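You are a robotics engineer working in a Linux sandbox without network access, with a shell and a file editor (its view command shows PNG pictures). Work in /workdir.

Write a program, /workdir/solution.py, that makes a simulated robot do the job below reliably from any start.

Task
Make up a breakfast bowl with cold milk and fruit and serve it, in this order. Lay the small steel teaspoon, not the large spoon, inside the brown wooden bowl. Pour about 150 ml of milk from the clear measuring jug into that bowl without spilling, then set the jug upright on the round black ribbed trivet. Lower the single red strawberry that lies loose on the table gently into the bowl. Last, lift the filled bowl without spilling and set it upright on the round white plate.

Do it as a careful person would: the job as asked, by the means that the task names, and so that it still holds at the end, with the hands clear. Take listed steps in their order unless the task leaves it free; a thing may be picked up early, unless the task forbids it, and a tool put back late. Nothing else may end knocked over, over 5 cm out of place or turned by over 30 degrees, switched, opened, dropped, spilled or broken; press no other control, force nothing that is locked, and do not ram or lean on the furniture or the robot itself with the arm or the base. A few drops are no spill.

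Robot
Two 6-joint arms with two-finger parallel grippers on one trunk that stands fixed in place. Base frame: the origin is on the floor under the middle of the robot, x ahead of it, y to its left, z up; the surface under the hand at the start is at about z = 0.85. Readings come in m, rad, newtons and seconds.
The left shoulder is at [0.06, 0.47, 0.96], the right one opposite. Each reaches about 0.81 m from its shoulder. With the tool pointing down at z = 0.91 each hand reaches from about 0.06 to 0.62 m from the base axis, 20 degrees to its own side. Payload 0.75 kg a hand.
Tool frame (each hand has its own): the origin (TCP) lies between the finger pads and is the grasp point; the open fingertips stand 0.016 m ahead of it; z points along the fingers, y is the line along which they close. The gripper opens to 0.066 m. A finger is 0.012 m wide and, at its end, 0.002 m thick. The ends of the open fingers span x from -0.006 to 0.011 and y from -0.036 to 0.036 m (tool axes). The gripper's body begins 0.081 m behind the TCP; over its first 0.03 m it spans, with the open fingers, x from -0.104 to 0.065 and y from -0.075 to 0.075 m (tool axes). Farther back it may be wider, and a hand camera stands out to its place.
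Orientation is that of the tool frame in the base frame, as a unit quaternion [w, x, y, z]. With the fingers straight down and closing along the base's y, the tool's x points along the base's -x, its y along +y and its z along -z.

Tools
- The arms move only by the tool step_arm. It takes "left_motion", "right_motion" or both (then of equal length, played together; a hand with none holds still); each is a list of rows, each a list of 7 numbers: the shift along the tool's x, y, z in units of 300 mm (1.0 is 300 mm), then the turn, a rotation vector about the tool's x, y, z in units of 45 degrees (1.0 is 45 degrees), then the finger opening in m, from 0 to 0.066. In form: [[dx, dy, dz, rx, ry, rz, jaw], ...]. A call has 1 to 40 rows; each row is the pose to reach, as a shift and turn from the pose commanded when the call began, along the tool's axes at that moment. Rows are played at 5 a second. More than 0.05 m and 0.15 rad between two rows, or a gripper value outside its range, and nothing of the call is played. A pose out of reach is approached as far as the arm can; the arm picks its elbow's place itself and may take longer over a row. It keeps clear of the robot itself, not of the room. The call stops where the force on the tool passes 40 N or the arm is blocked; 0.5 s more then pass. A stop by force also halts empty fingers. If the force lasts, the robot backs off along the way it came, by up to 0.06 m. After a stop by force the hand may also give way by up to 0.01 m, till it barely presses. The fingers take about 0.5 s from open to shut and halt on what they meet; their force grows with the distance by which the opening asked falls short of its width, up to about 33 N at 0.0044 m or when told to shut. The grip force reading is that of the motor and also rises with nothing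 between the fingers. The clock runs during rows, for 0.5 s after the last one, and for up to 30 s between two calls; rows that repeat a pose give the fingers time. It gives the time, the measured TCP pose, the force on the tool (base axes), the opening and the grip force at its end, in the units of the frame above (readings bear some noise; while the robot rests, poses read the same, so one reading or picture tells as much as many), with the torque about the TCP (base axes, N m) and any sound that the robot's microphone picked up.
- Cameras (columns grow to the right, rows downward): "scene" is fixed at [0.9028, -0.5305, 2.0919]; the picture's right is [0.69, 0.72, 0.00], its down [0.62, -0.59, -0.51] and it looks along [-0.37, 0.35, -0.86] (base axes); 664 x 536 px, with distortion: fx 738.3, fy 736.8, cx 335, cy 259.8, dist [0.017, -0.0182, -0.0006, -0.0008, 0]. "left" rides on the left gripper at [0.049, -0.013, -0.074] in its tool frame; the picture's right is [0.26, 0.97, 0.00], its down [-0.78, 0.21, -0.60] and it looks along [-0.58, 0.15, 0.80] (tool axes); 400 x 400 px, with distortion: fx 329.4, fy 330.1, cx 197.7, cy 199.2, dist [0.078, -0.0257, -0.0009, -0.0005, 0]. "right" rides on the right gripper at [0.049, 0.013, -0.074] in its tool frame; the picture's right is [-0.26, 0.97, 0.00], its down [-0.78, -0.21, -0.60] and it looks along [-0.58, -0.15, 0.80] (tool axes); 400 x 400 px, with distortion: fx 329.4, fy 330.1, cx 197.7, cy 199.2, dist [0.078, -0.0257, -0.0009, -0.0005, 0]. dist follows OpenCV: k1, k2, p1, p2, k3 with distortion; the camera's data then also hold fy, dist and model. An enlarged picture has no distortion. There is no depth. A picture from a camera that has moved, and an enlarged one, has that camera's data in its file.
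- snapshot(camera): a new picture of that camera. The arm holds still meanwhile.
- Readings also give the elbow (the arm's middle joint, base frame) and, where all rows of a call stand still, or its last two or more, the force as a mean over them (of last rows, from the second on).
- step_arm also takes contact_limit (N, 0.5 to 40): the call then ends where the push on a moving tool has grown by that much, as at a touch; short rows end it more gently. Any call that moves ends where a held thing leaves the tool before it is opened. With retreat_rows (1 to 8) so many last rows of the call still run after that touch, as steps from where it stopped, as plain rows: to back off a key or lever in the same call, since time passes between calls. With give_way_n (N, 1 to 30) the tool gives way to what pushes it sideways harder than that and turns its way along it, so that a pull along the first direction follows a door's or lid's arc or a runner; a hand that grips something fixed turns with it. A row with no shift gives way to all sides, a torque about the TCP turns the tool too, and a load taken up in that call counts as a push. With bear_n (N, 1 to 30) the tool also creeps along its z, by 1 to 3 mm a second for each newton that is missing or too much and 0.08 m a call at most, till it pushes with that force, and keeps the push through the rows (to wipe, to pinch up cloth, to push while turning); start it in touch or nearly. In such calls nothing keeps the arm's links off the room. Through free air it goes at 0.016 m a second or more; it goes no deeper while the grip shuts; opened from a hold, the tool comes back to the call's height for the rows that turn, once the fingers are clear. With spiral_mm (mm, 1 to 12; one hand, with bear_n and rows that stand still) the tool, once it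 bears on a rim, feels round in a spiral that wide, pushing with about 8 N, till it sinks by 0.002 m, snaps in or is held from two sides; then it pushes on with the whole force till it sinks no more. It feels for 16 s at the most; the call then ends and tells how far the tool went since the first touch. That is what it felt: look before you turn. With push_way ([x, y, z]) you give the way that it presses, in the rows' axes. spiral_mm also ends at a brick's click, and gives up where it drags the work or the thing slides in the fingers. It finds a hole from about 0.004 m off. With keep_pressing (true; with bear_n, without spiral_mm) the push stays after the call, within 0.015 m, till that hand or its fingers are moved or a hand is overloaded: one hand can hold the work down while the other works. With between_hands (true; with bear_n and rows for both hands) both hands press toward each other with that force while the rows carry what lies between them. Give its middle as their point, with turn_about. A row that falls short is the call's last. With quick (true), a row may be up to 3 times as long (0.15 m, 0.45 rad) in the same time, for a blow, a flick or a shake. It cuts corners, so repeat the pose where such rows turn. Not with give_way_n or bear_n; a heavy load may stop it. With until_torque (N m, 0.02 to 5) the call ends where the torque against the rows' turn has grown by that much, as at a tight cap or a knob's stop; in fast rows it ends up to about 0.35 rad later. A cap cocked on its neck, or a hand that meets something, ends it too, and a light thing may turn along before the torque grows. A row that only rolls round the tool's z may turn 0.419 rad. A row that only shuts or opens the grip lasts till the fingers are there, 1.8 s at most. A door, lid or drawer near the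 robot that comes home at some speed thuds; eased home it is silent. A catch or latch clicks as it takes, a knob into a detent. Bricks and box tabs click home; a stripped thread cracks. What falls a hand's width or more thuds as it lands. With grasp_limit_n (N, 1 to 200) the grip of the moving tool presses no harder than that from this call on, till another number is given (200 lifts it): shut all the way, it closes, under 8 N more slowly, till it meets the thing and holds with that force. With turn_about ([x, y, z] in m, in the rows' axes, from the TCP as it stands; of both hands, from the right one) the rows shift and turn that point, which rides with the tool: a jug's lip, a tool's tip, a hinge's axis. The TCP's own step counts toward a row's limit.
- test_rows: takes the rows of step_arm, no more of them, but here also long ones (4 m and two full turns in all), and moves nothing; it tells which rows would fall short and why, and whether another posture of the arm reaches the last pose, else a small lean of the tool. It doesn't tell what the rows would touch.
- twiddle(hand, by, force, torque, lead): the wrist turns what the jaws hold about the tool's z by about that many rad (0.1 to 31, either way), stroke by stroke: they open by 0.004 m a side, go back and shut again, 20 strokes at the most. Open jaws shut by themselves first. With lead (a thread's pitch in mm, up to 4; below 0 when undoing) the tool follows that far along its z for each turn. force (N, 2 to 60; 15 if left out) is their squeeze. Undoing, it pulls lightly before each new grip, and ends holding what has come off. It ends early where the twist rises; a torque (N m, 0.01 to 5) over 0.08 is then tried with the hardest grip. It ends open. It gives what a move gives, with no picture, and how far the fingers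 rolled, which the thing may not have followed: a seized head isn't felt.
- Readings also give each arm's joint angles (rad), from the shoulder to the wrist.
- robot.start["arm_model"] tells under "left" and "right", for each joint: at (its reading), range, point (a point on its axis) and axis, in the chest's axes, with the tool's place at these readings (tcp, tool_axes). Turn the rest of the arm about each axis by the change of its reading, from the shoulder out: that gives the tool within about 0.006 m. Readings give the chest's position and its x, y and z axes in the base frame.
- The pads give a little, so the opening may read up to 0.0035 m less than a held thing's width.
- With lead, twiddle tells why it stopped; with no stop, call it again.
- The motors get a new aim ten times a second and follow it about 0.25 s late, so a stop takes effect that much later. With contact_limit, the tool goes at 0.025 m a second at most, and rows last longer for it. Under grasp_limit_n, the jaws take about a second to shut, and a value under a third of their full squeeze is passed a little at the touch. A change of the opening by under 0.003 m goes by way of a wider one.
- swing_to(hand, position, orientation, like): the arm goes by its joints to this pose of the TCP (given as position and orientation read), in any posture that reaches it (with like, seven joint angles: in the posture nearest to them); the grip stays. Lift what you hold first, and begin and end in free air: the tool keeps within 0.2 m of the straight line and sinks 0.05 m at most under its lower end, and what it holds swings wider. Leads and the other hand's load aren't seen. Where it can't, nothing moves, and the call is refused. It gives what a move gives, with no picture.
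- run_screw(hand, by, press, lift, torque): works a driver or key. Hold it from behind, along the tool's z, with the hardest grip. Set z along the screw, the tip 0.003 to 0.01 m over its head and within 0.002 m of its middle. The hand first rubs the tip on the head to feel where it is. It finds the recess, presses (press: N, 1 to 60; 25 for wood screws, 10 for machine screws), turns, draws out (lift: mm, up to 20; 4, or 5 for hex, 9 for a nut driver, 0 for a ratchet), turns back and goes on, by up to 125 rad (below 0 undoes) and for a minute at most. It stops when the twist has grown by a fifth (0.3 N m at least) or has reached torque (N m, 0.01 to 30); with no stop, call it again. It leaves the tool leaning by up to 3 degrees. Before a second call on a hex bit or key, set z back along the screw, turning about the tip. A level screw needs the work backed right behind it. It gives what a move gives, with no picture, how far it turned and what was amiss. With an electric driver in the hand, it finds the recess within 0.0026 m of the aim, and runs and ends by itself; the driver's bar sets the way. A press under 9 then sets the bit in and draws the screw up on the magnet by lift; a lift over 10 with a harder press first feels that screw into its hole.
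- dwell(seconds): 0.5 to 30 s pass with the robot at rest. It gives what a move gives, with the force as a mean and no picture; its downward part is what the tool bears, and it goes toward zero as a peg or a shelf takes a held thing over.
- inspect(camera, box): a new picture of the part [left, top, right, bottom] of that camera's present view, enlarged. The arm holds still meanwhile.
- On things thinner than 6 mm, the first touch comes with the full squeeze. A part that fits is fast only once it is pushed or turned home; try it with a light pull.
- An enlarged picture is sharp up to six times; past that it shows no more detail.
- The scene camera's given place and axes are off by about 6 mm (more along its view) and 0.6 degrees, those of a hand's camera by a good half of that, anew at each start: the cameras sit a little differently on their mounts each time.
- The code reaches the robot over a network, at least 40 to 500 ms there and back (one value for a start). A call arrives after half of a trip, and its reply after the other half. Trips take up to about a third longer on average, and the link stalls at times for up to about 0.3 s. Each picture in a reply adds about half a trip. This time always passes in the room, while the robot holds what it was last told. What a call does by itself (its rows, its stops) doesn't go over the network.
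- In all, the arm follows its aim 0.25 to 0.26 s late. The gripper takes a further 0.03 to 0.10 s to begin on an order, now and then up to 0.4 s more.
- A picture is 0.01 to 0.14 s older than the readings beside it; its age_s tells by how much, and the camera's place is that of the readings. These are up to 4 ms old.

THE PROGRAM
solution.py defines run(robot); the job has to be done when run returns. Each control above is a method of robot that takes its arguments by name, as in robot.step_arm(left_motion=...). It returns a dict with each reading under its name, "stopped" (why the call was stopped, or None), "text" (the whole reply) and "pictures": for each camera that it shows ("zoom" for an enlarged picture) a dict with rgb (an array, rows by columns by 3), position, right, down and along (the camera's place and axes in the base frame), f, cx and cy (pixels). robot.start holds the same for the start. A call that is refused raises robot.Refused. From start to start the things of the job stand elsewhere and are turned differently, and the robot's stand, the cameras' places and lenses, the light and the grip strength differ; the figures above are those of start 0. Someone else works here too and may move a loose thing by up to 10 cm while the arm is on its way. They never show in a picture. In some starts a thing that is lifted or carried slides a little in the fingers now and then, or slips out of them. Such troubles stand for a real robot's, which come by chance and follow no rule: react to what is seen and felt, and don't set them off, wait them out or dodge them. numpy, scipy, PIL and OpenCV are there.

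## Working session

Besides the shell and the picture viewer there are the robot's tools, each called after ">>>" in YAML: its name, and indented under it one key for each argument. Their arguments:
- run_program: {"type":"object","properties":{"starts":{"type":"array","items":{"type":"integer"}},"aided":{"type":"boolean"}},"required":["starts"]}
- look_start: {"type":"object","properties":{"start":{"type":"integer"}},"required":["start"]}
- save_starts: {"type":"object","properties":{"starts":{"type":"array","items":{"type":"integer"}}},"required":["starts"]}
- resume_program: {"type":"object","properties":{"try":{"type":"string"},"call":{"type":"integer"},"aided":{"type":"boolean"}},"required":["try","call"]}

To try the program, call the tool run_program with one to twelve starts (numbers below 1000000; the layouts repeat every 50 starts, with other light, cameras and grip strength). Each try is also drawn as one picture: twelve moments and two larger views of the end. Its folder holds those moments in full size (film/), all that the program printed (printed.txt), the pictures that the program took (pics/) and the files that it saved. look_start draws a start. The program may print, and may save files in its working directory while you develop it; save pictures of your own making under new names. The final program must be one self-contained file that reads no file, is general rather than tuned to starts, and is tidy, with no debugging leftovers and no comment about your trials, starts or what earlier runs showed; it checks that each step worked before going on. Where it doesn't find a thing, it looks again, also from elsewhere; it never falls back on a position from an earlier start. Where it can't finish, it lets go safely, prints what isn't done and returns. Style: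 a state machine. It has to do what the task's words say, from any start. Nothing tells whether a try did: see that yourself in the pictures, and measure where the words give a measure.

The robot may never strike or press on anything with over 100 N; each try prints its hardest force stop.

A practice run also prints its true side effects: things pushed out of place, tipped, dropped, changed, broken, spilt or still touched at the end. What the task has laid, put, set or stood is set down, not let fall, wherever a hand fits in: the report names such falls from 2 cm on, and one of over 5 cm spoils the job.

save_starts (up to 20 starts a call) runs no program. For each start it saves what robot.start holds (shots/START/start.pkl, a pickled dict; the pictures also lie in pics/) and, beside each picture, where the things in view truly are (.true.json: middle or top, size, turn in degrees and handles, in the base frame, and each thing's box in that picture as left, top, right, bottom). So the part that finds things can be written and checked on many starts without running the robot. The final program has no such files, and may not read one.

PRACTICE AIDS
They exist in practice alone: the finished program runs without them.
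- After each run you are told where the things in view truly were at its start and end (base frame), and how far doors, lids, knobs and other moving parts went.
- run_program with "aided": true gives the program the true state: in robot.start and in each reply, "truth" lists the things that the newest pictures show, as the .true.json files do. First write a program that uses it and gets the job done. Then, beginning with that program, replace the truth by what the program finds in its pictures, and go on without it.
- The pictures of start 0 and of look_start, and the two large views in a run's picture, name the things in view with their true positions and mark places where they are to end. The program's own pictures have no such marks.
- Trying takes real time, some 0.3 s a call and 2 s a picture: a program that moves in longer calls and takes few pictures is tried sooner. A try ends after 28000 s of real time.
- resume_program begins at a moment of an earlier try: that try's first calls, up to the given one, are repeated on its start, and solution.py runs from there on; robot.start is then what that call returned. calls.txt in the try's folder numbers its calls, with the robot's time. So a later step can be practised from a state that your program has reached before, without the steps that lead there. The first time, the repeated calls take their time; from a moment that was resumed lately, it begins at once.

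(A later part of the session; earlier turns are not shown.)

```bash
cd /workdir && cat dev/src/b_things.py
```

```text
# ---------------------------------------------------------------- the things and how they are found

def ring(radius, height, count=24):
    return radius * heading(np.arange(count) * 2 * np.pi / count) + height * Z


def counter_grid(cell):
    """Places all over the part of the counter that the arms can reach."""
    return table_grid(np.arange(0.17, 0.85, cell), np.arange(-0.5, 0.52, cell))


def offsets(cell, count):
    steps = np.arange(-count, count + 1) * cell
    return table_grid(steps, steps, 0).reshape(-1, 3)


def peaks(scores, places, count, spacing):
    """Indices of the best scores, some way apart from each other."""
    scores, found = scores.ravel(), []
    for _ in range(count):
        found.append(np.argmax(scores))
        scores = np.where(apart(places, places[found[-1]]) < spacing, -np.inf, scores)
    return found


def pinches(spots, leans, pad):
    """Tool poses that close along each spot's y, leaning about it, with this point of the pads on the spot."""
    return combine(spots, turn(Y, rad(leans)), turn(Z, [0, np.pi]), turn(Y, np.pi), shift(pad, -1))


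class Thing:
    """A thing of the job, resting on the counter or on one of its bases. Its origin is where it rests.

    In its frame: GRIPS are the tool poses to hold it by, HULL is points on its outside, POSTS are
    upright tubes (top's middle, inner and outer radius) that the hands keep off, and TOP is the
    surface (radius, height) on which other things rest, within SEAT of its middle. JAWS are the
    openings to take and to leave it; held with FORCE, its width reads within WIDTH. SURE is the
    least score of a sighting; one far from the thing's last place counts only FAR times its score.
    If it has fallen into its place, up to RETAKES attempts are made to set it down properly.
    """

    name = ""
    GRIPS = HULL = POSTS = TOP = SEAT = JAWS = WIDTH = None
    FORCE = 200
    SPEED = 0.12
    SURE, FAR = 0.35, 0.7
    RETAKES = 3
    SEARCH = [(0.003, 10, [0]), (0.001, 4, [0]), (0.0003, 4, [0])]

    def __init__(self, *bases):
        self.bases, self.guests, self.frame = bases, [], None
        self.doubted = False
        self.retakes = 0
        for base in bases:
            base.guests.append(self)

    @property
    def place(self):
        return origin(self.frame)

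    @property
    def posts(self):
        posts = np.array(self.POSTS)
        return np.c_[apply(self.frame, posts[:, :3]), posts[:, 3:]]

    def lies_on(self, base, within=0.06):
        known = base in self.bases and self.frame is not None and base.frame is not None
        return known and apart(self.place, base.place) < within

    def was_set_on(self, base, within):
        """Whether it lies on the base, and did not merely fall there."""
        return self.lies_on(base, within) and not self.retakes

    @property
    def contents(self):
        return [guest for guest in self.guests if guest.lies_on(self)]

    def put(self, frame):
        """Notes that the thing, with all that lies on it, is now at this frame."""
        for guest in self.contents:
            guest.frame = frame @ inverse(self.frame) @ guest.frame
        self.frame, self.doubted = frame, False

    def weight(self, frame):
        """What a sighting at this frame counts: more where the thing is expected, unless that is in doubt."""
        if self.frame is None:
            return 1 / self.SURE
        if apart(apply(frame, np.array(self.POSTS)[:, :3]), self.posts[:, :3]).max() < 0.025:
            return (0.87 if self.doubted else 1.22) / self.SURE
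        return (self.FAR if apart(origin(frame), self.place) > 0.15 else 1) / self.SURE

    def ground(self, places, points):
        """The height under each point of what a thing at that place lies on: the counter or a base."""
        heights = np.full(points.shape[:-1], TABLE)
        for base in self.bases:
            if base.frame is not None:
                top = base.place[2] + np.interp(apart(points, base.place), *np.transpose(base.TOP), right=-1)
                heights = np.maximum(heights, top * (apart(places, base.place) < base.SEAT))
        return heights

    def resting(self, frames):
        """These frames, set level and let down onto what is under them."""
        heights = np.minimum(self.ground(origin(frames), origin(frames)), TABLE + 0.02)
        return shift(Z, heights) @ shift(origin(frames) * (1, 1, 0)) @ turn(Z, bearing(frames[..., 0]))

    def fit(self, view, frame):
        """The frame that fits the picture best near the given one, and how sure that is."""
        for cell, count, yaws in self.SEARCH:
            places = origin(frame) + offsets(cell, count)
            frames = self.resting(combine(shift(places), turn(Z, bearing(frame[:, 0]) + rad(yaws))))
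            scores = self.score(view, frames, cell)
            best = np.argmax(scores + self.preference(view, frames))
            frame = frames[best]
        return frame, scores[best]

    def preference(self, view, frames):
        """What decides between frames of a like score."""
        return 0

    def evidence(self, view):
        """Points on the thing at its frame, and how well the picture bears them out: about 1 if it does."""
        scores = self.score(view, shift(offsets(0.001, 3)) @ self.frame, 0.001)
        return self.outline(view, self.frame[None])[0], scores.max() / self.SURE

    def missing(self, views, obstacles):
        """Whether these pictures show enough of the thing's place, and too little of the thing there."""
        balance = 0
        for view in views:
            points, seen = self.evidence(view)
            share = view.shows(points, obstacles)
            LOG('   present', self.name, view.rgb.shape[0], 'share', share, 'ratio', seen / max(share, .01))  #DEV
            if share > 0.45:
                balance += seen - 0.7 * share
        return balance < 0


class RoundThing(Thing):
    """A thing found by the outline of its PROFILE (radius, height) in one measure of colour."""

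    PROFILE = COLOUR = None
    STEP = 0.05
    AROUND = ring(1, 0, 40)

    def outline(self, view, frames):
        radius, height = np.transpose(self.PROFILE)
        toward = view.eye - origin(frames)
        slope = toward @ self.AROUND.T / toward[:, 2:]
        outer = np.argmax((radius - height * slope[..., None]) / (toward[:, 2:, None] - height), -1)
        return origin(frames)[:, None] + radius[outer, None] * self.AROUND + height[outer, None] * Z

    def contrast(self, view, outlines, width):
        image = getattr(view, self.COLOUR)
        step = view.sample(image, outlines - width * self.AROUND) - view.sample(image, outlines + width * self.AROUND)
        return np.nan_to_num(np.maximum(step / (np.abs(step) + self.STEP), -0.1)).mean(-1)

    def score(self, view, frames, cell):
        width = max(1.3 * cell, 1.5 * view.footprint(origin(frames[0])), 0.001)
        return self.contrast(view, self.outline(view, frames), width)

    def candidates(self, view):
        frames = self.resting(shift(counter_grid(0.006).reshape(-1, 3)))
        return frames[peaks(self.score(view, frames, 0.004), origin(frames), 3, 0.04)]


class Vessel(RoundThing):
    """A heavy thing with a RIM (radius, height), held from one side. A good hold lets it sag by less than SAG."""

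    RIM = SAG = None

    def slid(self, view, frame, pinch):
        """The frame that it has slid and tipped into, held at the pinch; None if it still hangs as given."""
        tips = shift(pinch) @ turn(unit(np.cross(Z, origin(frame) - pinch)), rad(np.arange(0, 23, 2))) @ shift(-pinch)
        slides, misses = combine(shift(Z, -np.arange(0, 0.023, 0.002)), tips), offsets(0.002, 6)
        moves = shift(misses)[:, None] @ slides
        scores = self.contrast(view, apply(moves, self.outline(view, frame[None])[0]), 0.002)
        scores += 0.6 * view.alignment(apply(moves @ frame, ring(*self.RIM, 40)), 0.001).mean(-1)
        scores = (scores - 1300 * (misses ** 2).sum(1, keepdims=True)).max(0)
        seen = slides[np.argmax(scores)] @ frame
        drop = apply(frame, self.HULL)[:, 2].min() - apply(seen, self.HULL)[:, 2].min()
        self.debug = (drop, scores.max(), scores.max() - scores[[0, 1, 2, 12, 13, 14]].max()); LOG('   hang', *self.debug, FMT(gap(frame, seen)))  #DEV
        return seen if scores.max() > 0.55 and drop > self.SAG else None


class Bowl(Vessel):
    """Held by its rim. The level of the milk in it tells how much was poured."""

    name = "wooden bowl"
    PROFILE = [(0.0764, 0.063), (0.076, 0.058), (0.0723, 0.045), (0.066, 0.03), (0.0568, 0.018),
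               (0.0463, 0.008), (0.033, 0)]
    TOP = np.array([(0, 0.007), (0.03, 0.008), (0.0425, 0.013), (0.0525, 0.022), (0.061, 0.033),
                    (0.0665, 0.046), (0.0705, 0.063), (0.0764, 0.0631)])
    SEAT, RIM, SAG = 0.058, PROFILE[0], 0.019
    COLOUR = "brown"
    SURE = 0.3
    GRIPS = pinches(combine(turn(Z, rad(np.arange(0, 360, 20))), shift((0.072, 0, 0.055)), turn(Y, rad(13)),
                            turn(Z, rad(90))), [-36, -18, 0, 18, 36], (0.003, 0, 0.002))
    HULL = np.concatenate([ring(*circle, 16) for circle in PROFILE[::2]])
    POSTS = [(0, 0, 0.012, 0, 0.042), (0, 0, 0.022, 0.044, 0.054), (0, 0, 0.038, 0.056, 0.064),
             (0, 0, 0.063, 0.066, 0.077)]
    JAWS, WIDTH, SPEED = (0.03, 0.026), (0.002, 0.014), 0.06

    def milk_scores(self, view, place, levels):
        """How well the edge of milk at each of these levels is seen against the wood."""
        radii = np.interp(levels, *self.TOP.T[::-1])
        edges = place + radii[:, None, None] * self.AROUND + levels[:, None, None] * Z
        sights = view.eye - edges
        seen = apart(edges + sights * (place[2] + 0.063 - edges[..., 2:]) / sights[..., 2:], place) < 0.066
        scores = 0
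        for width in (0.001, 0.002, 0.004):
            step = view.sample(view.white, edges - width * self.AROUND)
            step -= view.sample(view.white, edges + width * self.AROUND)
            scores += (np.clip(np.nan_to_num(step) / 0.6, 0, 1) * seen).sum(1) / (seen.sum(1) + 8) / 3
        return scores

    def millilitres(self, level):
        levels = np.linspace(self.TOP[0, 1], level, 200)
        return 1e6 * np.pi * np.mean(np.interp(levels, *self.TOP.T[::-1]) ** 2) * (level - levels[0])


class Plate(RoundThing):
    name = "plate"
    PROFILE = [(0.0997, 0.021)]
    COLOUR = "white"
    SURE = 0.3
    POSTS = [(0, 0, 0.022, 0, 0.1)]
    TOP, SEAT = [(0.05, 0.007), (0.1, 0.021)], 0.1


class Trivet(RoundThing):
    name = "trivet"
    PROFILE = [(0.0899, 0.0175), (0.0896, 0.0128)]
    COLOUR = "dark"
    STEP = 0.12
    POSTS = [(0, 0, 0.018, 0, 0.09)]
    TOP, SEAT = [(0, 0.018), (0.09, 0.018)], 0.09


class Strawberry(RoundThing):
    """A cone on its side. Its x axis points from the tip to the leaves."""

    name = "strawberry"
    PROFILE = [(0.011, 0.004), (0.016, 0.015), (0.011, 0.026)]
    COLOUR = "red"
    STEP = 0.2
    AXIS = shift(Z, 0.0135) @ turn(Y, rad(69))
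    SHAPE = apply(AXIS, np.concatenate([ring(radius / 1000, along / 1000, 12) for radius, along in (
        (2, -19), (7, -15), (11.5, -8), (14.8, 0), (16.2, 7), (15, 13), (10, 17))]))
    LEAVES = apply(AXIS, ring(0.006, 0.019, 12))
    SURE, FAR = 0.19, 0.85
    GRIPS = pinches(shift((0.006, 0, 0.0158)), [-35, -18, 0, 18, 35], (0.004, 0, 0.01))
    HULL = SHAPE[::5]
    POSTS = [(0, 0, 0.032, 0, 0.02)]
    JAWS, WIDTH, FORCE = (0.054, 0.042), (0.018, 0.042), 6
    RETAKES = 0  # The open fingers have no room beside it in the bowl.

    def fit(self, view, frame):
        place = origin(super().fit(view, frame)[0])
        frames = shift(place) @ turn(Z, rad(np.arange(0, 360, 7.5)))
        shapes, moves = apply(frames, self.SHAPE), offsets(0.001, 8)[:, None, None]
        slopes = (shapes - view.eye) / (view.eye - shapes)[..., 2:]
        outlines = np.take_along_axis(shapes, np.argmax(slopes @ self.AROUND.T, 1)[..., None], 1) + moves
        leaves = (view.sample(view.green, apply(frames, self.LEAVES) + moves) > 1.1).mean(-1)
        scores = np.mean([self.contrast(view, outlines, width) for width in (0.001, 0.002, 0.004)], 0)
        move, yaw = np.unravel_index(np.argmax(scores + 0.15 * leaves), scores.shape)
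        bowls = [base for base in self.bases if isinstance(base, Bowl) and base.frame is not None]
        above_milk = 0.55 if any(apart(place, bowl.place) < 0.05 for bowl in bowls) else 1
        return shift(moves[move, 0, 0]) @ frames[yaw], scores[move, yaw] / above_milk

    def evidence(self, view):
        points = apply(self.frame, self.SHAPE)
        return points, (view.sample(view.saturation, points) > 0.3).mean() / 0.87


class Jug(Vessel):
    """Found by the milk in it. Its x axis points from the spout to the handle."""

    name = "jug"
    COLOUR = "white"
    SURE = 0.4
    FULL = 250
    RIM, SAG = (0.0595, 0.145), 0.026
    LIP = np.array([-0.072, 0, 0.143])
    HANDLE = np.array([(0.063, 0, 0.1355), (0.072, 0, 0.1355), (0.081, 0, 0.1355), (0.089, 0, 0.133),
                       (0.094, 0, 0.127)] + [(0.0955, 0, z) for z in np.arange(0.12, 0.035, -0.007)])
    SCALE = np.array([(0.051 + 0.062 * z) * heading(rad(-a)) + z * Z
                      for mark in (0.0675, 0.096, 0.1225) for z in mark + np.arange(-0.004, 0.004, 0.0006)
                      for a in np.arange(78, 112)])
    GRIPS = np.concatenate([
        pinches(shift((0.0955, 0, height)) @ turn(Z, rad(90)), [-lean, lean], (0.003, 0, short))
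        for lean, height, short in ((42, 0.087, 0.006), (52, 0.098, 0), (64, 0.1, 0), (76, 0.1, 0))])
    HULL = np.concatenate([ring(0.051 + 0.062 * z, z, 12) for z in np.linspace(-0.012, 0.145, 5)]
                          + [HANDLE[::4], [LIP]])
    POSTS = [(0, 0, 0.145, 0, 0.06), (-0.055, 0, 0.145, 0, 0.018), (0.085, 0, 0.14, 0, 0.017)]
    JAWS, WIDTH, SPEED = (0.03, 0.025), (0.005, 0.016), 0.07

    def __init__(self, *bases):
        super().__init__(*bases)
        self.fill(self.FULL)

    def fill(self, millilitres):
        level = 0.005 + millilitres / 7500
        self.PROFILE = [(0.048, 0.005), (0.0478 + 0.062 * level, level)]

    def fit(self, view, frame):
        frame, sure = super().fit(view, frame)
        if sure < self.SURE:
            return frame, sure
        places = origin(frame) + offsets(0.0007, 12)
        scores = self.contrast(view, self.outline(view, shift(places)), 0.001)
        for circle in (self.PROFILE[1], self.RIM):
            scores += 0.6 * view.alignment(places[:, None] + ring(*circle, 48)).mean(1)
        frames = shift(places[np.argmax(scores)]) @ turn(Z, rad(np.arange(0, 360, 0.75)))
        scores = self.heading_scores(view, frames)
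        self.debug = scores  #DEV
        return frames[np.argmax(scores)], sure

    def heading_scores(self, view, frames):
        """How well the handle, the spout and the red scale are seen with the jug so turned."""
        along = unit(np.gradient(self.HANDLE, axis=0))
        thin = np.cross(along, Y)
        side = np.cross(along, apply(inverse(frames), view.eye)[:, None] - self.HANDLE)
        side = unit(np.stack([0.005 * (side * thin).sum(-1), 0.01 * side[..., 1]], -1))
        side = 0.005 * side[..., :1] * thin + 0.01 * side[..., 1:] * Y
        handle = sum(view.alignment(apply(frames, self.HANDLE + sign * side)).mean(1) for sign in (1, -1)) / 2
        angles = rad(np.arange(-26, 27, 4))
        spout = -heading(angles) * (0.06 + 0.0125 * np.exp(-(angles / rad(17)) ** 2))[:, None] + 0.144 * Z
        tint = (view.soft[..., 0] - view.soft[..., 1]) / (view.soft[..., 0] + 60)
        marks = np.clip(tint - cv2.morphologyEx(tint, cv2.MORPH_OPEN, np.ones((11, 11))) - 0.02, 0, 0.04) / 0.04
        scale = np.nan_to_num(view.sample(marks, apply(frames, self.SCALE))).mean(1)
        return handle + 0.3 * view.alignment(apply(frames, spout)).mean(1) + scale


class Teaspoon(Thing):
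    """Found by the run of its edges. Its origin is under the scoop, its handle along -x."""

    name = "teaspoon"
    SIDE = np.array([(-116, 0, 2.8), (-114, 3.3, 2.6), (-109, 4.7, 2), (-98, 4.8, 2.3), (-87, 4.6, 3.3),
                     (-76, 4.2, 5), (-66, 3.8, 6.8), (-56, 3.2, 8.7), (-46, 2.7, 10.5), (-36, 2.3, 11.9),
                     (-25, 2.4, 12), (-21, 7, 10.5), (-16, 11, 9.6), (-8, 13.8, 9), (0, 14.5, 9),
                     (8, 13.3, 9), (16, 10, 9.2), (21, 5.5, 9.4), (23.5, 0, 9.5)]) / 1000
    OUTLINE = np.r_[SIDE, SIDE[-2::-1] * (1, -1, 1)]
    CROSSWISE = [0, 10, 16, 17, 18, 19, 25, 35]
    SCOOP = offsets(0.002, 5) * (1.4, 0.9, 1) + 0.006 * Z
    SURE, FAR = 0.42, 0.97
    SEARCH = [(0.003, 6, np.arange(0, 360, 2.5)), (0.001, 6, np.arange(-4, 4.1, 0.8)),
              (0.0004, 3, np.arange(-1, 1.1, 0.25))]
    GRIPS = pinches(shift((-0.054, 0, 0.0095)), [-42, -30, -15, 0, 15, 30, 42], (0.004, 0, 0.0095))
    HULL = OUTLINE[::2]
    POSTS = [(0, 0, 0.01, 0, 0.018)] + [(x, 0, z + 0.002, 0, 0.007) for x, _, z in SIDE[1:11]]
    JAWS, WIDTH = (0.03, 0.022), (0.0015, 0.013)

    def resting(self, frames):
        """As for any thing, with the handle leaning on the side of what it lies in."""
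        frames, along = super().resting(frames), np.arange(0.05, 0.115, 0.002)
        under = self.ground(origin(frames)[..., None, :], apply(frames, np.outer(along, -X)))
        slope = np.minimum(((under - frames[..., 2, 3:]) / (along + 0.011)).max(-1), 0.75)
        return frames @ shift(Z, 0.011 * slope) @ turn(Y, np.arctan(slope))

    def outline(self, view, frames):
        return apply(frames, self.OUTLINE)

    def score(self, view, frames, cell):
        dull = view.sample(view.busy, apply(frames, self.SIDE[1:-1] * (1, 0, 1))) < 0.2
        return view.alignment(self.outline(view, frames), 0.3 * cell).mean(1) - 0.4 * dull.mean(1) ** 2

    def preference(self, view, frames):
        """Steel shows crisp reflections; its shadow, of the same shape, does not."""
        return 0.6 * np.nan_to_num(view.sample(view.crisp, apply(frames, self.OUTLINE * (1, 0.6, 1)))).mean(1)

    def fit(self, view, frame):
        """Unlike ribs and long edges, a spoon has crosswise edges, no edges beside it and a shiny scoop."""
        frame, score = super().fit(view, frame)
        crosswise = view.alignment(apply(frame, self.OUTLINE))[self.CROSSWISE].mean()
        beside = view.alignment(apply(frame @ shift(Y, [-0.024, -0.018, 0.018, 0.024]), self.OUTLINE)).mean()
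        detail = np.abs(view.bright - blur(view.bright, 0.003 / view.footprint(origin(frame))))
        glint, speckle = np.nan_to_num(view.sample(np.dstack([view.soft.min(2), detail]), apply(frame, self.SCOOP))).T
        shine = 0.6 * glint.max() / 255 + 0.75 * np.minimum(speckle / 0.08, 1).mean()
        return frame, (score + 0.7 * crosswise - beside + shine) / 4

    def candidates(self, view):
        """Frames whose scoop lies on a patch of colourless glints."""
        places = counter_grid(0.0015)
        flat = view.sample(view.rgb, places + 0.006 * Z)
        grey = np.nan_to_num(flat.mean(2))
        other = ~(blur(np.ptp(flat, axis=2), 3) < 0.25 * blur(grey, 3))
        other |= blur(grey, 6) < 0.4 * np.percentile(grey[grey >= min(5, grey.max())], 70)
        glints = np.sqrt(np.abs(cv2.cornerMinEigenVal(np.log(grey + 60), 5))) * ~other
        places = places.reshape(-1, 3)
        return shift(sorted(places[peaks(blur(glints, 6), places, 5, 0.04)], key=norm))
```

```bash
cd /workdir && python3 -c "
from PIL import Image
import glob
ns=[305,306,311,313,315,317,318,319,321,323,324,327,328,330,331,333,334,336,337]
ims=[Image.open(glob.glob(f'runs/020_start213/pics/{n}_*.png')[0]).convert('RGB').resize((380,380)) for n in ns]
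from PIL import ImageDraw
W=Image.new('RGB',(380*5,380*4))
for i,(n,im) in enumerate(zip(ns,ims)):
    ImageDraw.Draw(im).text((4,4),str(n),fill=(255,255,0))
    W.paste(im,(380*(i%5),380*(i//5)))
W.save('/tmp/a.png')
"; ls runs/020_start213/film
```

```text
00_0s.png
01_18s.png
02_81s.png
03_134s.png
04_167s.png
05_210s.png
06_281s.png
07_354s.png
08_451s.png
09_539s.png
10_627s.png
11_741s.png
```

View /tmp/a.png

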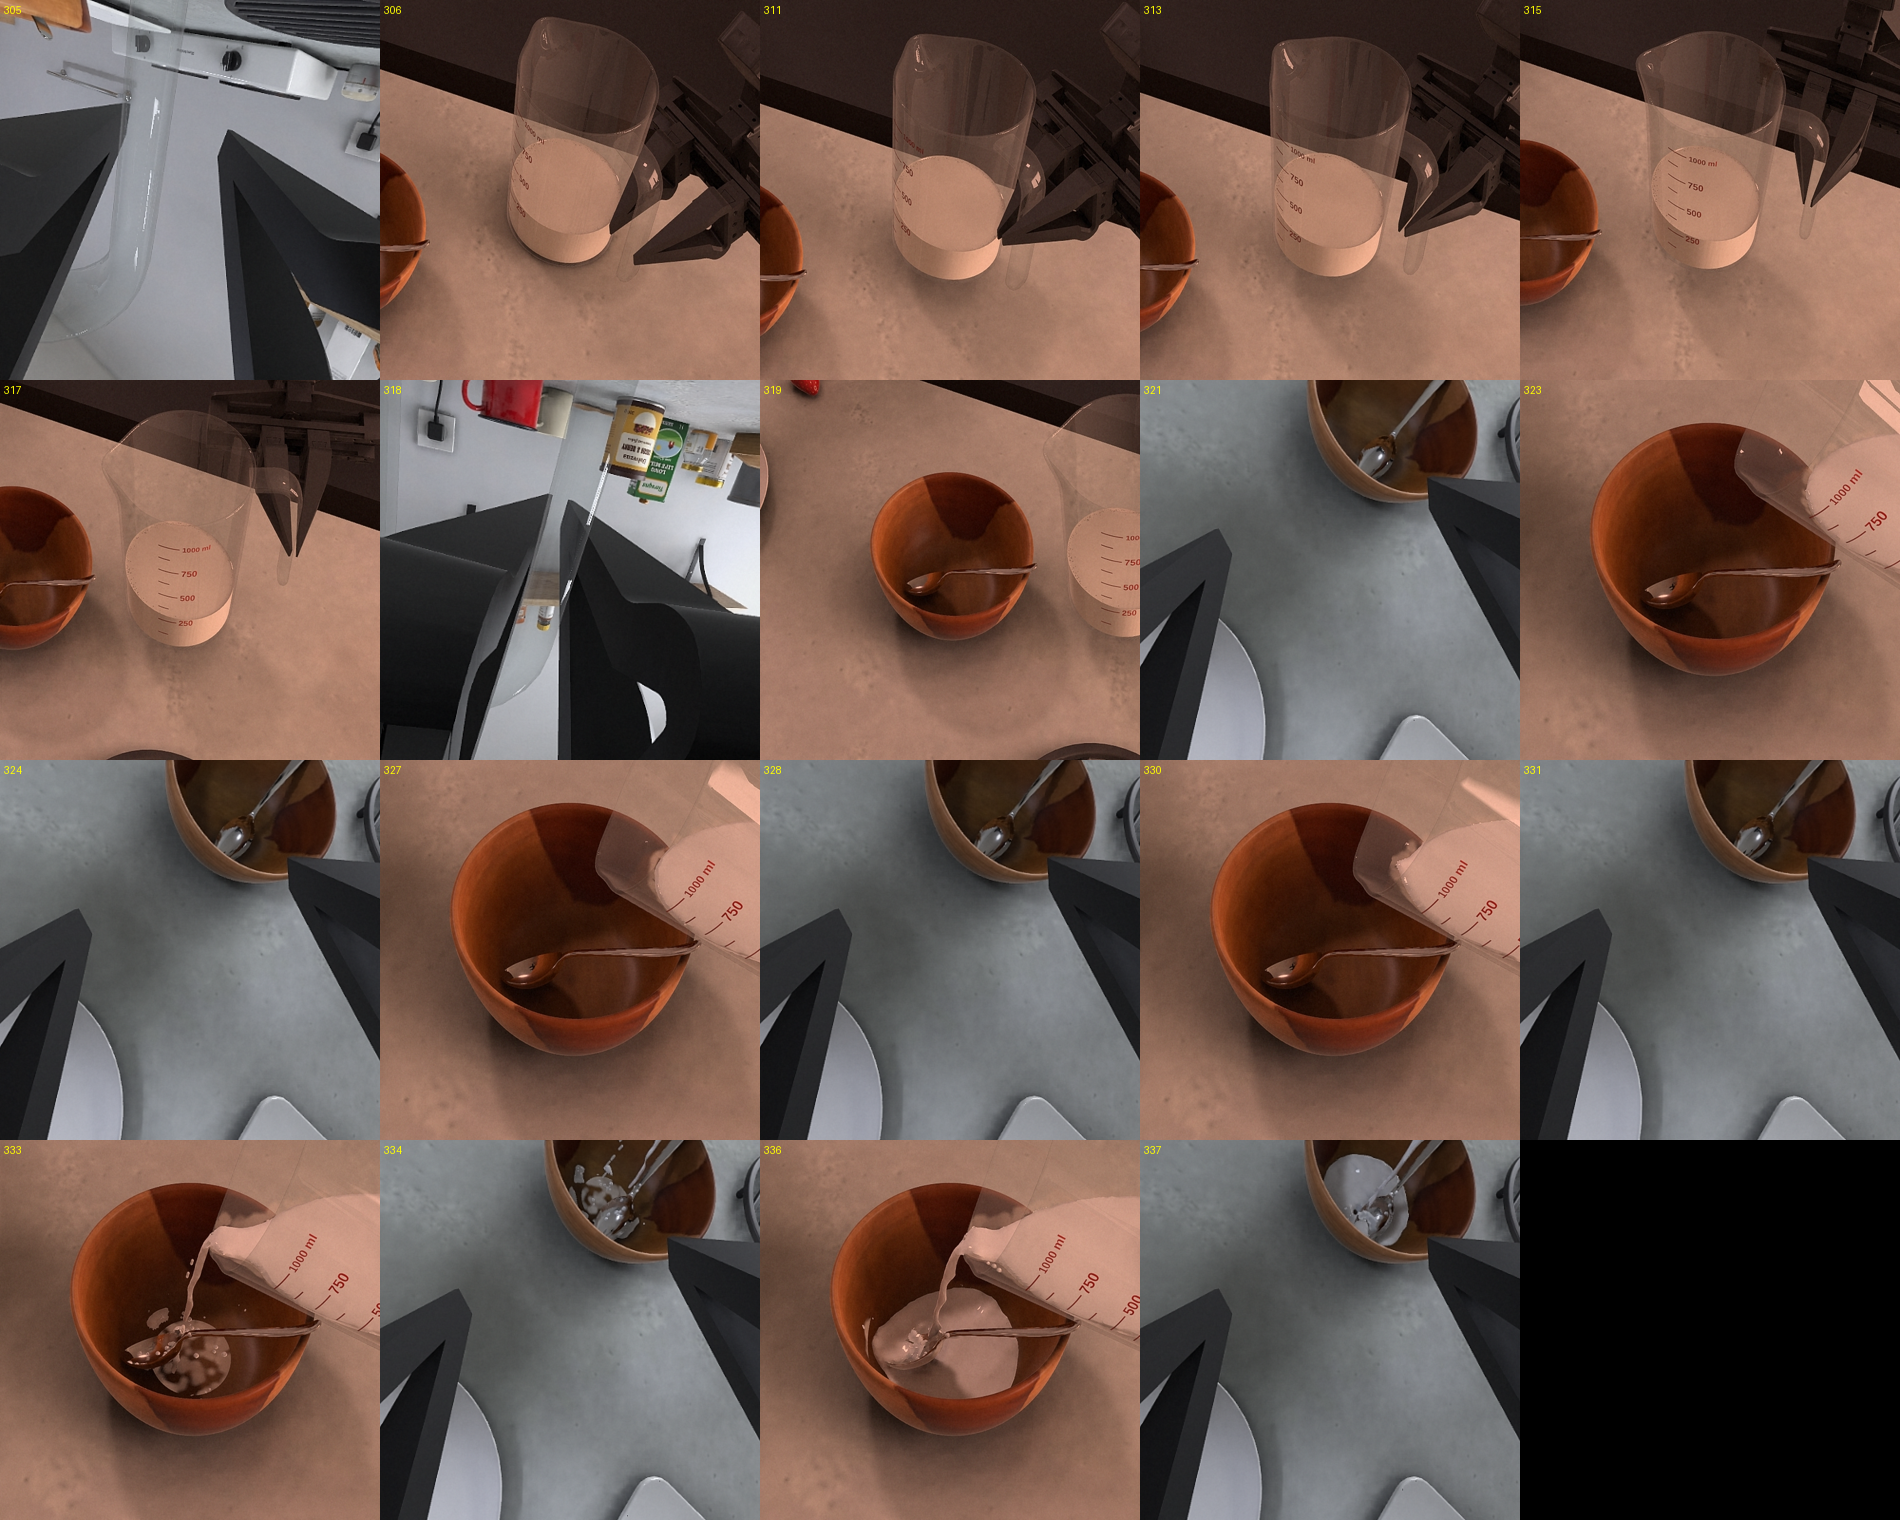

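```bash
cd /workdir && cp solution.py dev/old/solution_v20_final.py && cat > solution.py <<'EOF'
def run(robot):
    print(robot.start["text"])
    robot.snapshot(camera="left")
    robot.snapshot(camera="scene")
    robot.inspect(camera="scene", box=[200, 130, 420, 350])
    print(robot.dwell(seconds=1)["text"])
    robot.inspect(camera="scene", box=[200, 130, 420, 350])
EOF
```

```text
(no output)
```

>>> resume_program:
  try: "020_start213"
  call: 303
  aided: true

```text
start 213: the program ran to its end; ended at 713 s after 5 calls; force stops 0; side effects: measuring jug tipped; measuring jug is still touched; picture: runs/021_start213/film.png
truly, at the start (base frame, m): teaspoon middle [0.278, -0.015, 0.857], turned 104.0 degrees; wooden bowl middle [0.445, -0.053, 0.882], turned 43.0 degrees; measuring jug middle [0.338, 0.181, 0.922], turned 48.0 degrees; trivet top [0.64, 0.19, 0.868], turned -86.0 degrees; strawberry middle [0.295, -0.258, 0.863], turned -117.0 degrees; side plate middle [0.482, -0.317, 0.86], turned -48.0 degrees
truly, at the end (base frame, m): teaspoon middle [0.476, 0.01, 0.892], turned -82.0 degrees; wooden bowl middle [0.466, -0.011, 0.882], turned 52.0 degrees; measuring jug middle [0.443, 0.093, 0.992], turned 102.0 degrees; trivet top [0.64, 0.19, 0.868], turned -86.0 degrees; strawberry middle [0.295, -0.258, 0.863], turned -117.0 degrees; side plate middle [0.482, -0.317, 0.86], turned -48.0 degrees; kitchen scale tare button middle [0.664, -0.305, 0.869], slid to -0.0 (shut 0.0, open 0.002); trivet middle [0.64, 0.19, 0.859], turned -86.0 degrees; kitchen scale middle [0.75, -0.25, 0.859], turned -90.0 degrees; right hot plate heat dial middle [0.878, -0.27, 0.893], turned to 210.0 degrees (shut 210.0, open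 0.0); left hot plate heat dial middle [0.878, -0.04, 0.893], turned to 210.0 degrees (shut 210.0, open 0.0)
truly, parts that move: kitchen scale tare button slides from 0 (shut) to 2 (open) mm: -0 at the start, -0 to -0 on the way, -0 at the end; right hot plate heat dial turns from 210 (shut) to 0 (open) degrees: 210 at the start, 210 to 210 on the way, 210 at the end; left hot plate heat dial turns from 210 (shut) to 0 (open) degrees: 210 at the start, 210 to 210 on the way, 210 at the end
time: 709.8
left_position: [0.4442, 0.1064, 1.0808]
left_orientation: [0.478, 0.219, 0.711, 0.467]
left_contact_force: [-8.9, 19.2, -3.9]
left_torque: [-0.1, -0.01, -0.41]
left_opening: 0.005
left_finger_force: 27.4
left_joint angles: [1.143, 0.562, 0.0, 1.278, 1.688, -1.588, -2.372]
left_elbow: [0.147, 0.279, 1.1819]
right_position: [0.4915, -0.1976, 1.0181]
right_orientation: [-0.26, 0.187, 0.87, 0.374]
right_contact_force: [-4.7, -1.0, 0.4]
right_torque: [-0.1, -0.03, 0.03]
right_opening: 0.0655
right_finger_force: 0.1
right_joint angles: [0.244, 0.572, 0.0, 1.15, 0.932, 1.604, 0.606]
right_elbow: [0.2659, -0.419, 1.1801]
left joints allow a turn about the tool's z of: [0.698, -5.411]
chest position: [-0.0, -0.0, 0.9601]
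chest axes: [[1.0, 0.0, -0.0001], [0.0, 1.0, 0.0], [0.0001, 0.0, 1.0]]
time: 712.2
left_position: [0.4444, 0.1064, 1.0811]
left_orientation: [0.478, 0.219, 0.711, 0.467]
left_contact_force: [-6.8, 15.1, -4.3]
left_mean force: [-7.37, 16.49, -4.21]
left_torque: [-0.11, 0.01, -0.32]
left_opening: 0.0047
left_finger_force: 26.8
left_joint angles: [1.143, 0.564, 0.0, 1.276, 1.688, -1.588, -2.372]
left_elbow: [0.147, 0.2779, 1.182]
right_position: [0.4915, -0.1975, 1.0179]
right_orientation: [-0.26, 0.187, 0.87, 0.374]
right_contact_force: [-4.4, -1.6, 0.9]
right_mean force: [-4.19, -1.25, 1.0]
right_torque: [-0.09, -0.01, 0.02]
right_opening: 0.0655
right_finger_force: 0.0
right_joint angles: [0.244, 0.572, 0.0, 1.15, 0.932, 1.604, 0.606]
right_elbow: [0.2659, -0.419, 1.1801]
chest position: [-0.0, -0.0, 0.9601]
chest axes: [[1.0, 0.0, 0.0], [0.0, 1.0, 0.0], [0.0, 0.0, 1.0]]
```

```bash
cd /workdir && ls runs/021_start213/pics | tail -12; python3 -c "
from PIL import Image
import glob
fs=sorted(glob.glob('runs/021_start213/pics/*.png'),key=lambda f:int(f.split('/')[-1].split('_')[0]))[-4:]
fs=[glob.glob('runs/020_start213/pics/318_*.png')[0],glob.glob('runs/020_start213/pics/311_*.png')[0]]+fs
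W=Image.new('RGB',(600*3,1200))
for i,f in enumerate(fs):
    W.paste(Image.open(f).convert('RGB').resize((600,600)),(600*(i%3),600*(i//3)))
W.save('/tmp/a.png')
"; grep -h "width" runs/01[0-9]_*/printed.txt | awk '{print $2}' | sort -n | awk '{printf "%s ",$1}' | cut -c1-3000
```

```text
344_left.json
344_left.png
345_scene.json
345_scene.png
346_zoom.json
346_zoom.png
348_zoom.json
348_zoom.png
```

View /tmp/a.png

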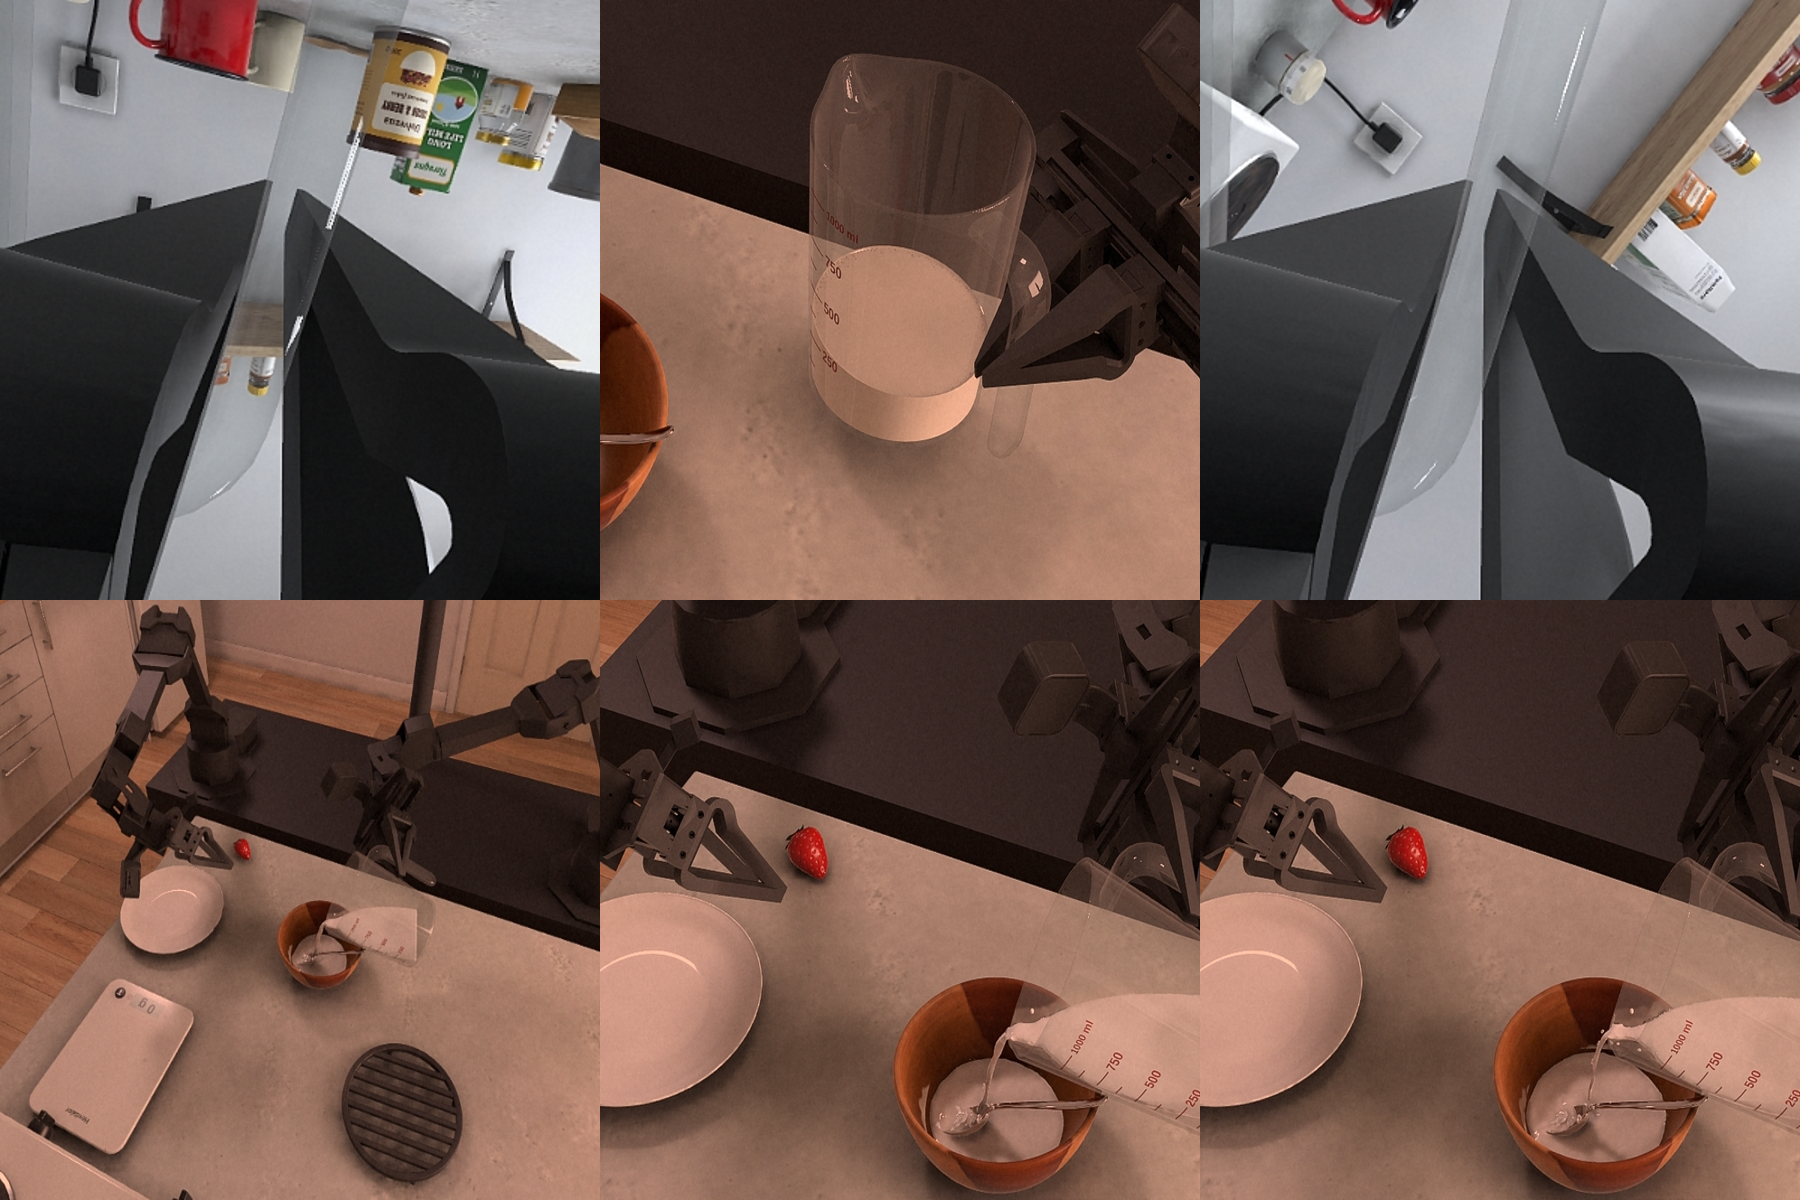

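```bash
cd /workdir && cp dev/old/solution_v20_final.py solution.py && cat dev/src/z_dev.py dev/show.py dev/build.sh dev/ed.py; ls runs/019_start10
```

```text
import pickle as _pk, time as _time  #DEV
np.set_printoptions(suppress=True, linewidth=200, precision=3, legacy='1.25')  #DEV
VERBOSE = True  #DEV
def FMT(t): return '[%.1f %.1f %.1f | %.1f %.1f %.1f]' % (*(t[:3] * 1000), *np.degrees(t[3:]))  #DEV
_logf = None  #DEV
def LOG(*a):  #DEV
    global _logf  #DEV
    if _logf is None: _logf = open('log.txt', 'w')  #DEV
    print(*[round(float(x), 4) if isinstance(x, (float, np.floating)) else x for x in a], file=_logf, flush=True)  #DEV
_kept, _true = [], {}  #DEV
def KEEP(kind, view, reply, tool=None):  #DEV
    for t in reply.get('truth', []):  #DEV
        if 'centre' in t: _true[t['name']] = t  #DEV
    _kept.append(dict(kind=kind, jpg=cv2.imencode('.png', view.rgb.astype(np.uint8))[1], pose=view.pose, focal=view.focal, centre=view.centre, dist=view.dist, truth=dict(_true), tool=tool))  #DEV
def TRUE(thing, frame):  #DEV
    t = _true.get({'jug': 'measuring jug', 'plate': 'side plate'}.get(thing.name, thing.name))  #DEV
    if not t: return '#%d' % (len(_kept) - 1)  #DEV
    c = apply(frame, np.array({'jug': (.0145, 0, .0725), 'wooden bowl': (0, 0, .0315), 'teaspoon': (-.046, 0, .007), 'strawberry': (0, 0, .013), 'plate': (0, 0, .01), 'trivet': (0, 0, .009)}[thing.name]))  #DEV
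    return '#%d true-est [%.0f %.0f %.0f] yaw %.0f tilt %s/%.1f' % (len(_kept) - 1, *((t['centre'] - c) * 1000), np.degrees(wrap(rad(t['yaw']) - bearing(frame[:3, 0]))), t['tilt'], np.degrees(np.arccos(min(1, frame[2, 2]))))  #DEV
def DUMP(): _pk.dump(_kept, open('views.pkl', 'wb'))  #DEV
def wrap(angle): return (angle + np.pi) % (2 * np.pi) - np.pi  #DEV
_t0 = _time.time()  #DEV
import sys,pickle,glob,cv2; sys.path.insert(0,'/workdir/dev')
from mont import mont
ims=[];lab=[]
for a in sys.argv[3:]:
    run,idx=a.split(':'); D=pickle.load(open(glob.glob(f'/workdir/runs/{run}/views.pkl')[0],'rb'))
    for i in eval('['+idx+']'): ims.append(cv2.imdecode(D[i]['jpg'],1)); lab.append(f'{run} #{i}')
mont(ims,cols=int(sys.argv[1]),w=int(sys.argv[2]),labels=lab)
cd /workdir; if [ "$1" = final ]; then cat dev/src/[a-y]*.py | grep -v '#DEV' > solution.py; else cat dev/src/*.py > solution.py; fi; python3 -c "import ast;ast.parse(open('solution.py').read())"; python3 -m pyflakes solution.py 2>/dev/null; wc -l solution.py
def edit(p,*pairs):
    p='/workdir/dev/src/'+p; s=open(p).read()
    for a,b in pairs:
        if isinstance(a,tuple): i=s.index(a[0]); a=s[i:s.index(a[1],i) if a[1] else None]
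        assert s.count(a)==1,(p,a,s.count(a)); s=s.replace(a,b)
    open(p,'w').write(s)
calls.txt
film
film.png
log.txt
pics
printed.txt
solution.py
views.pkl
```

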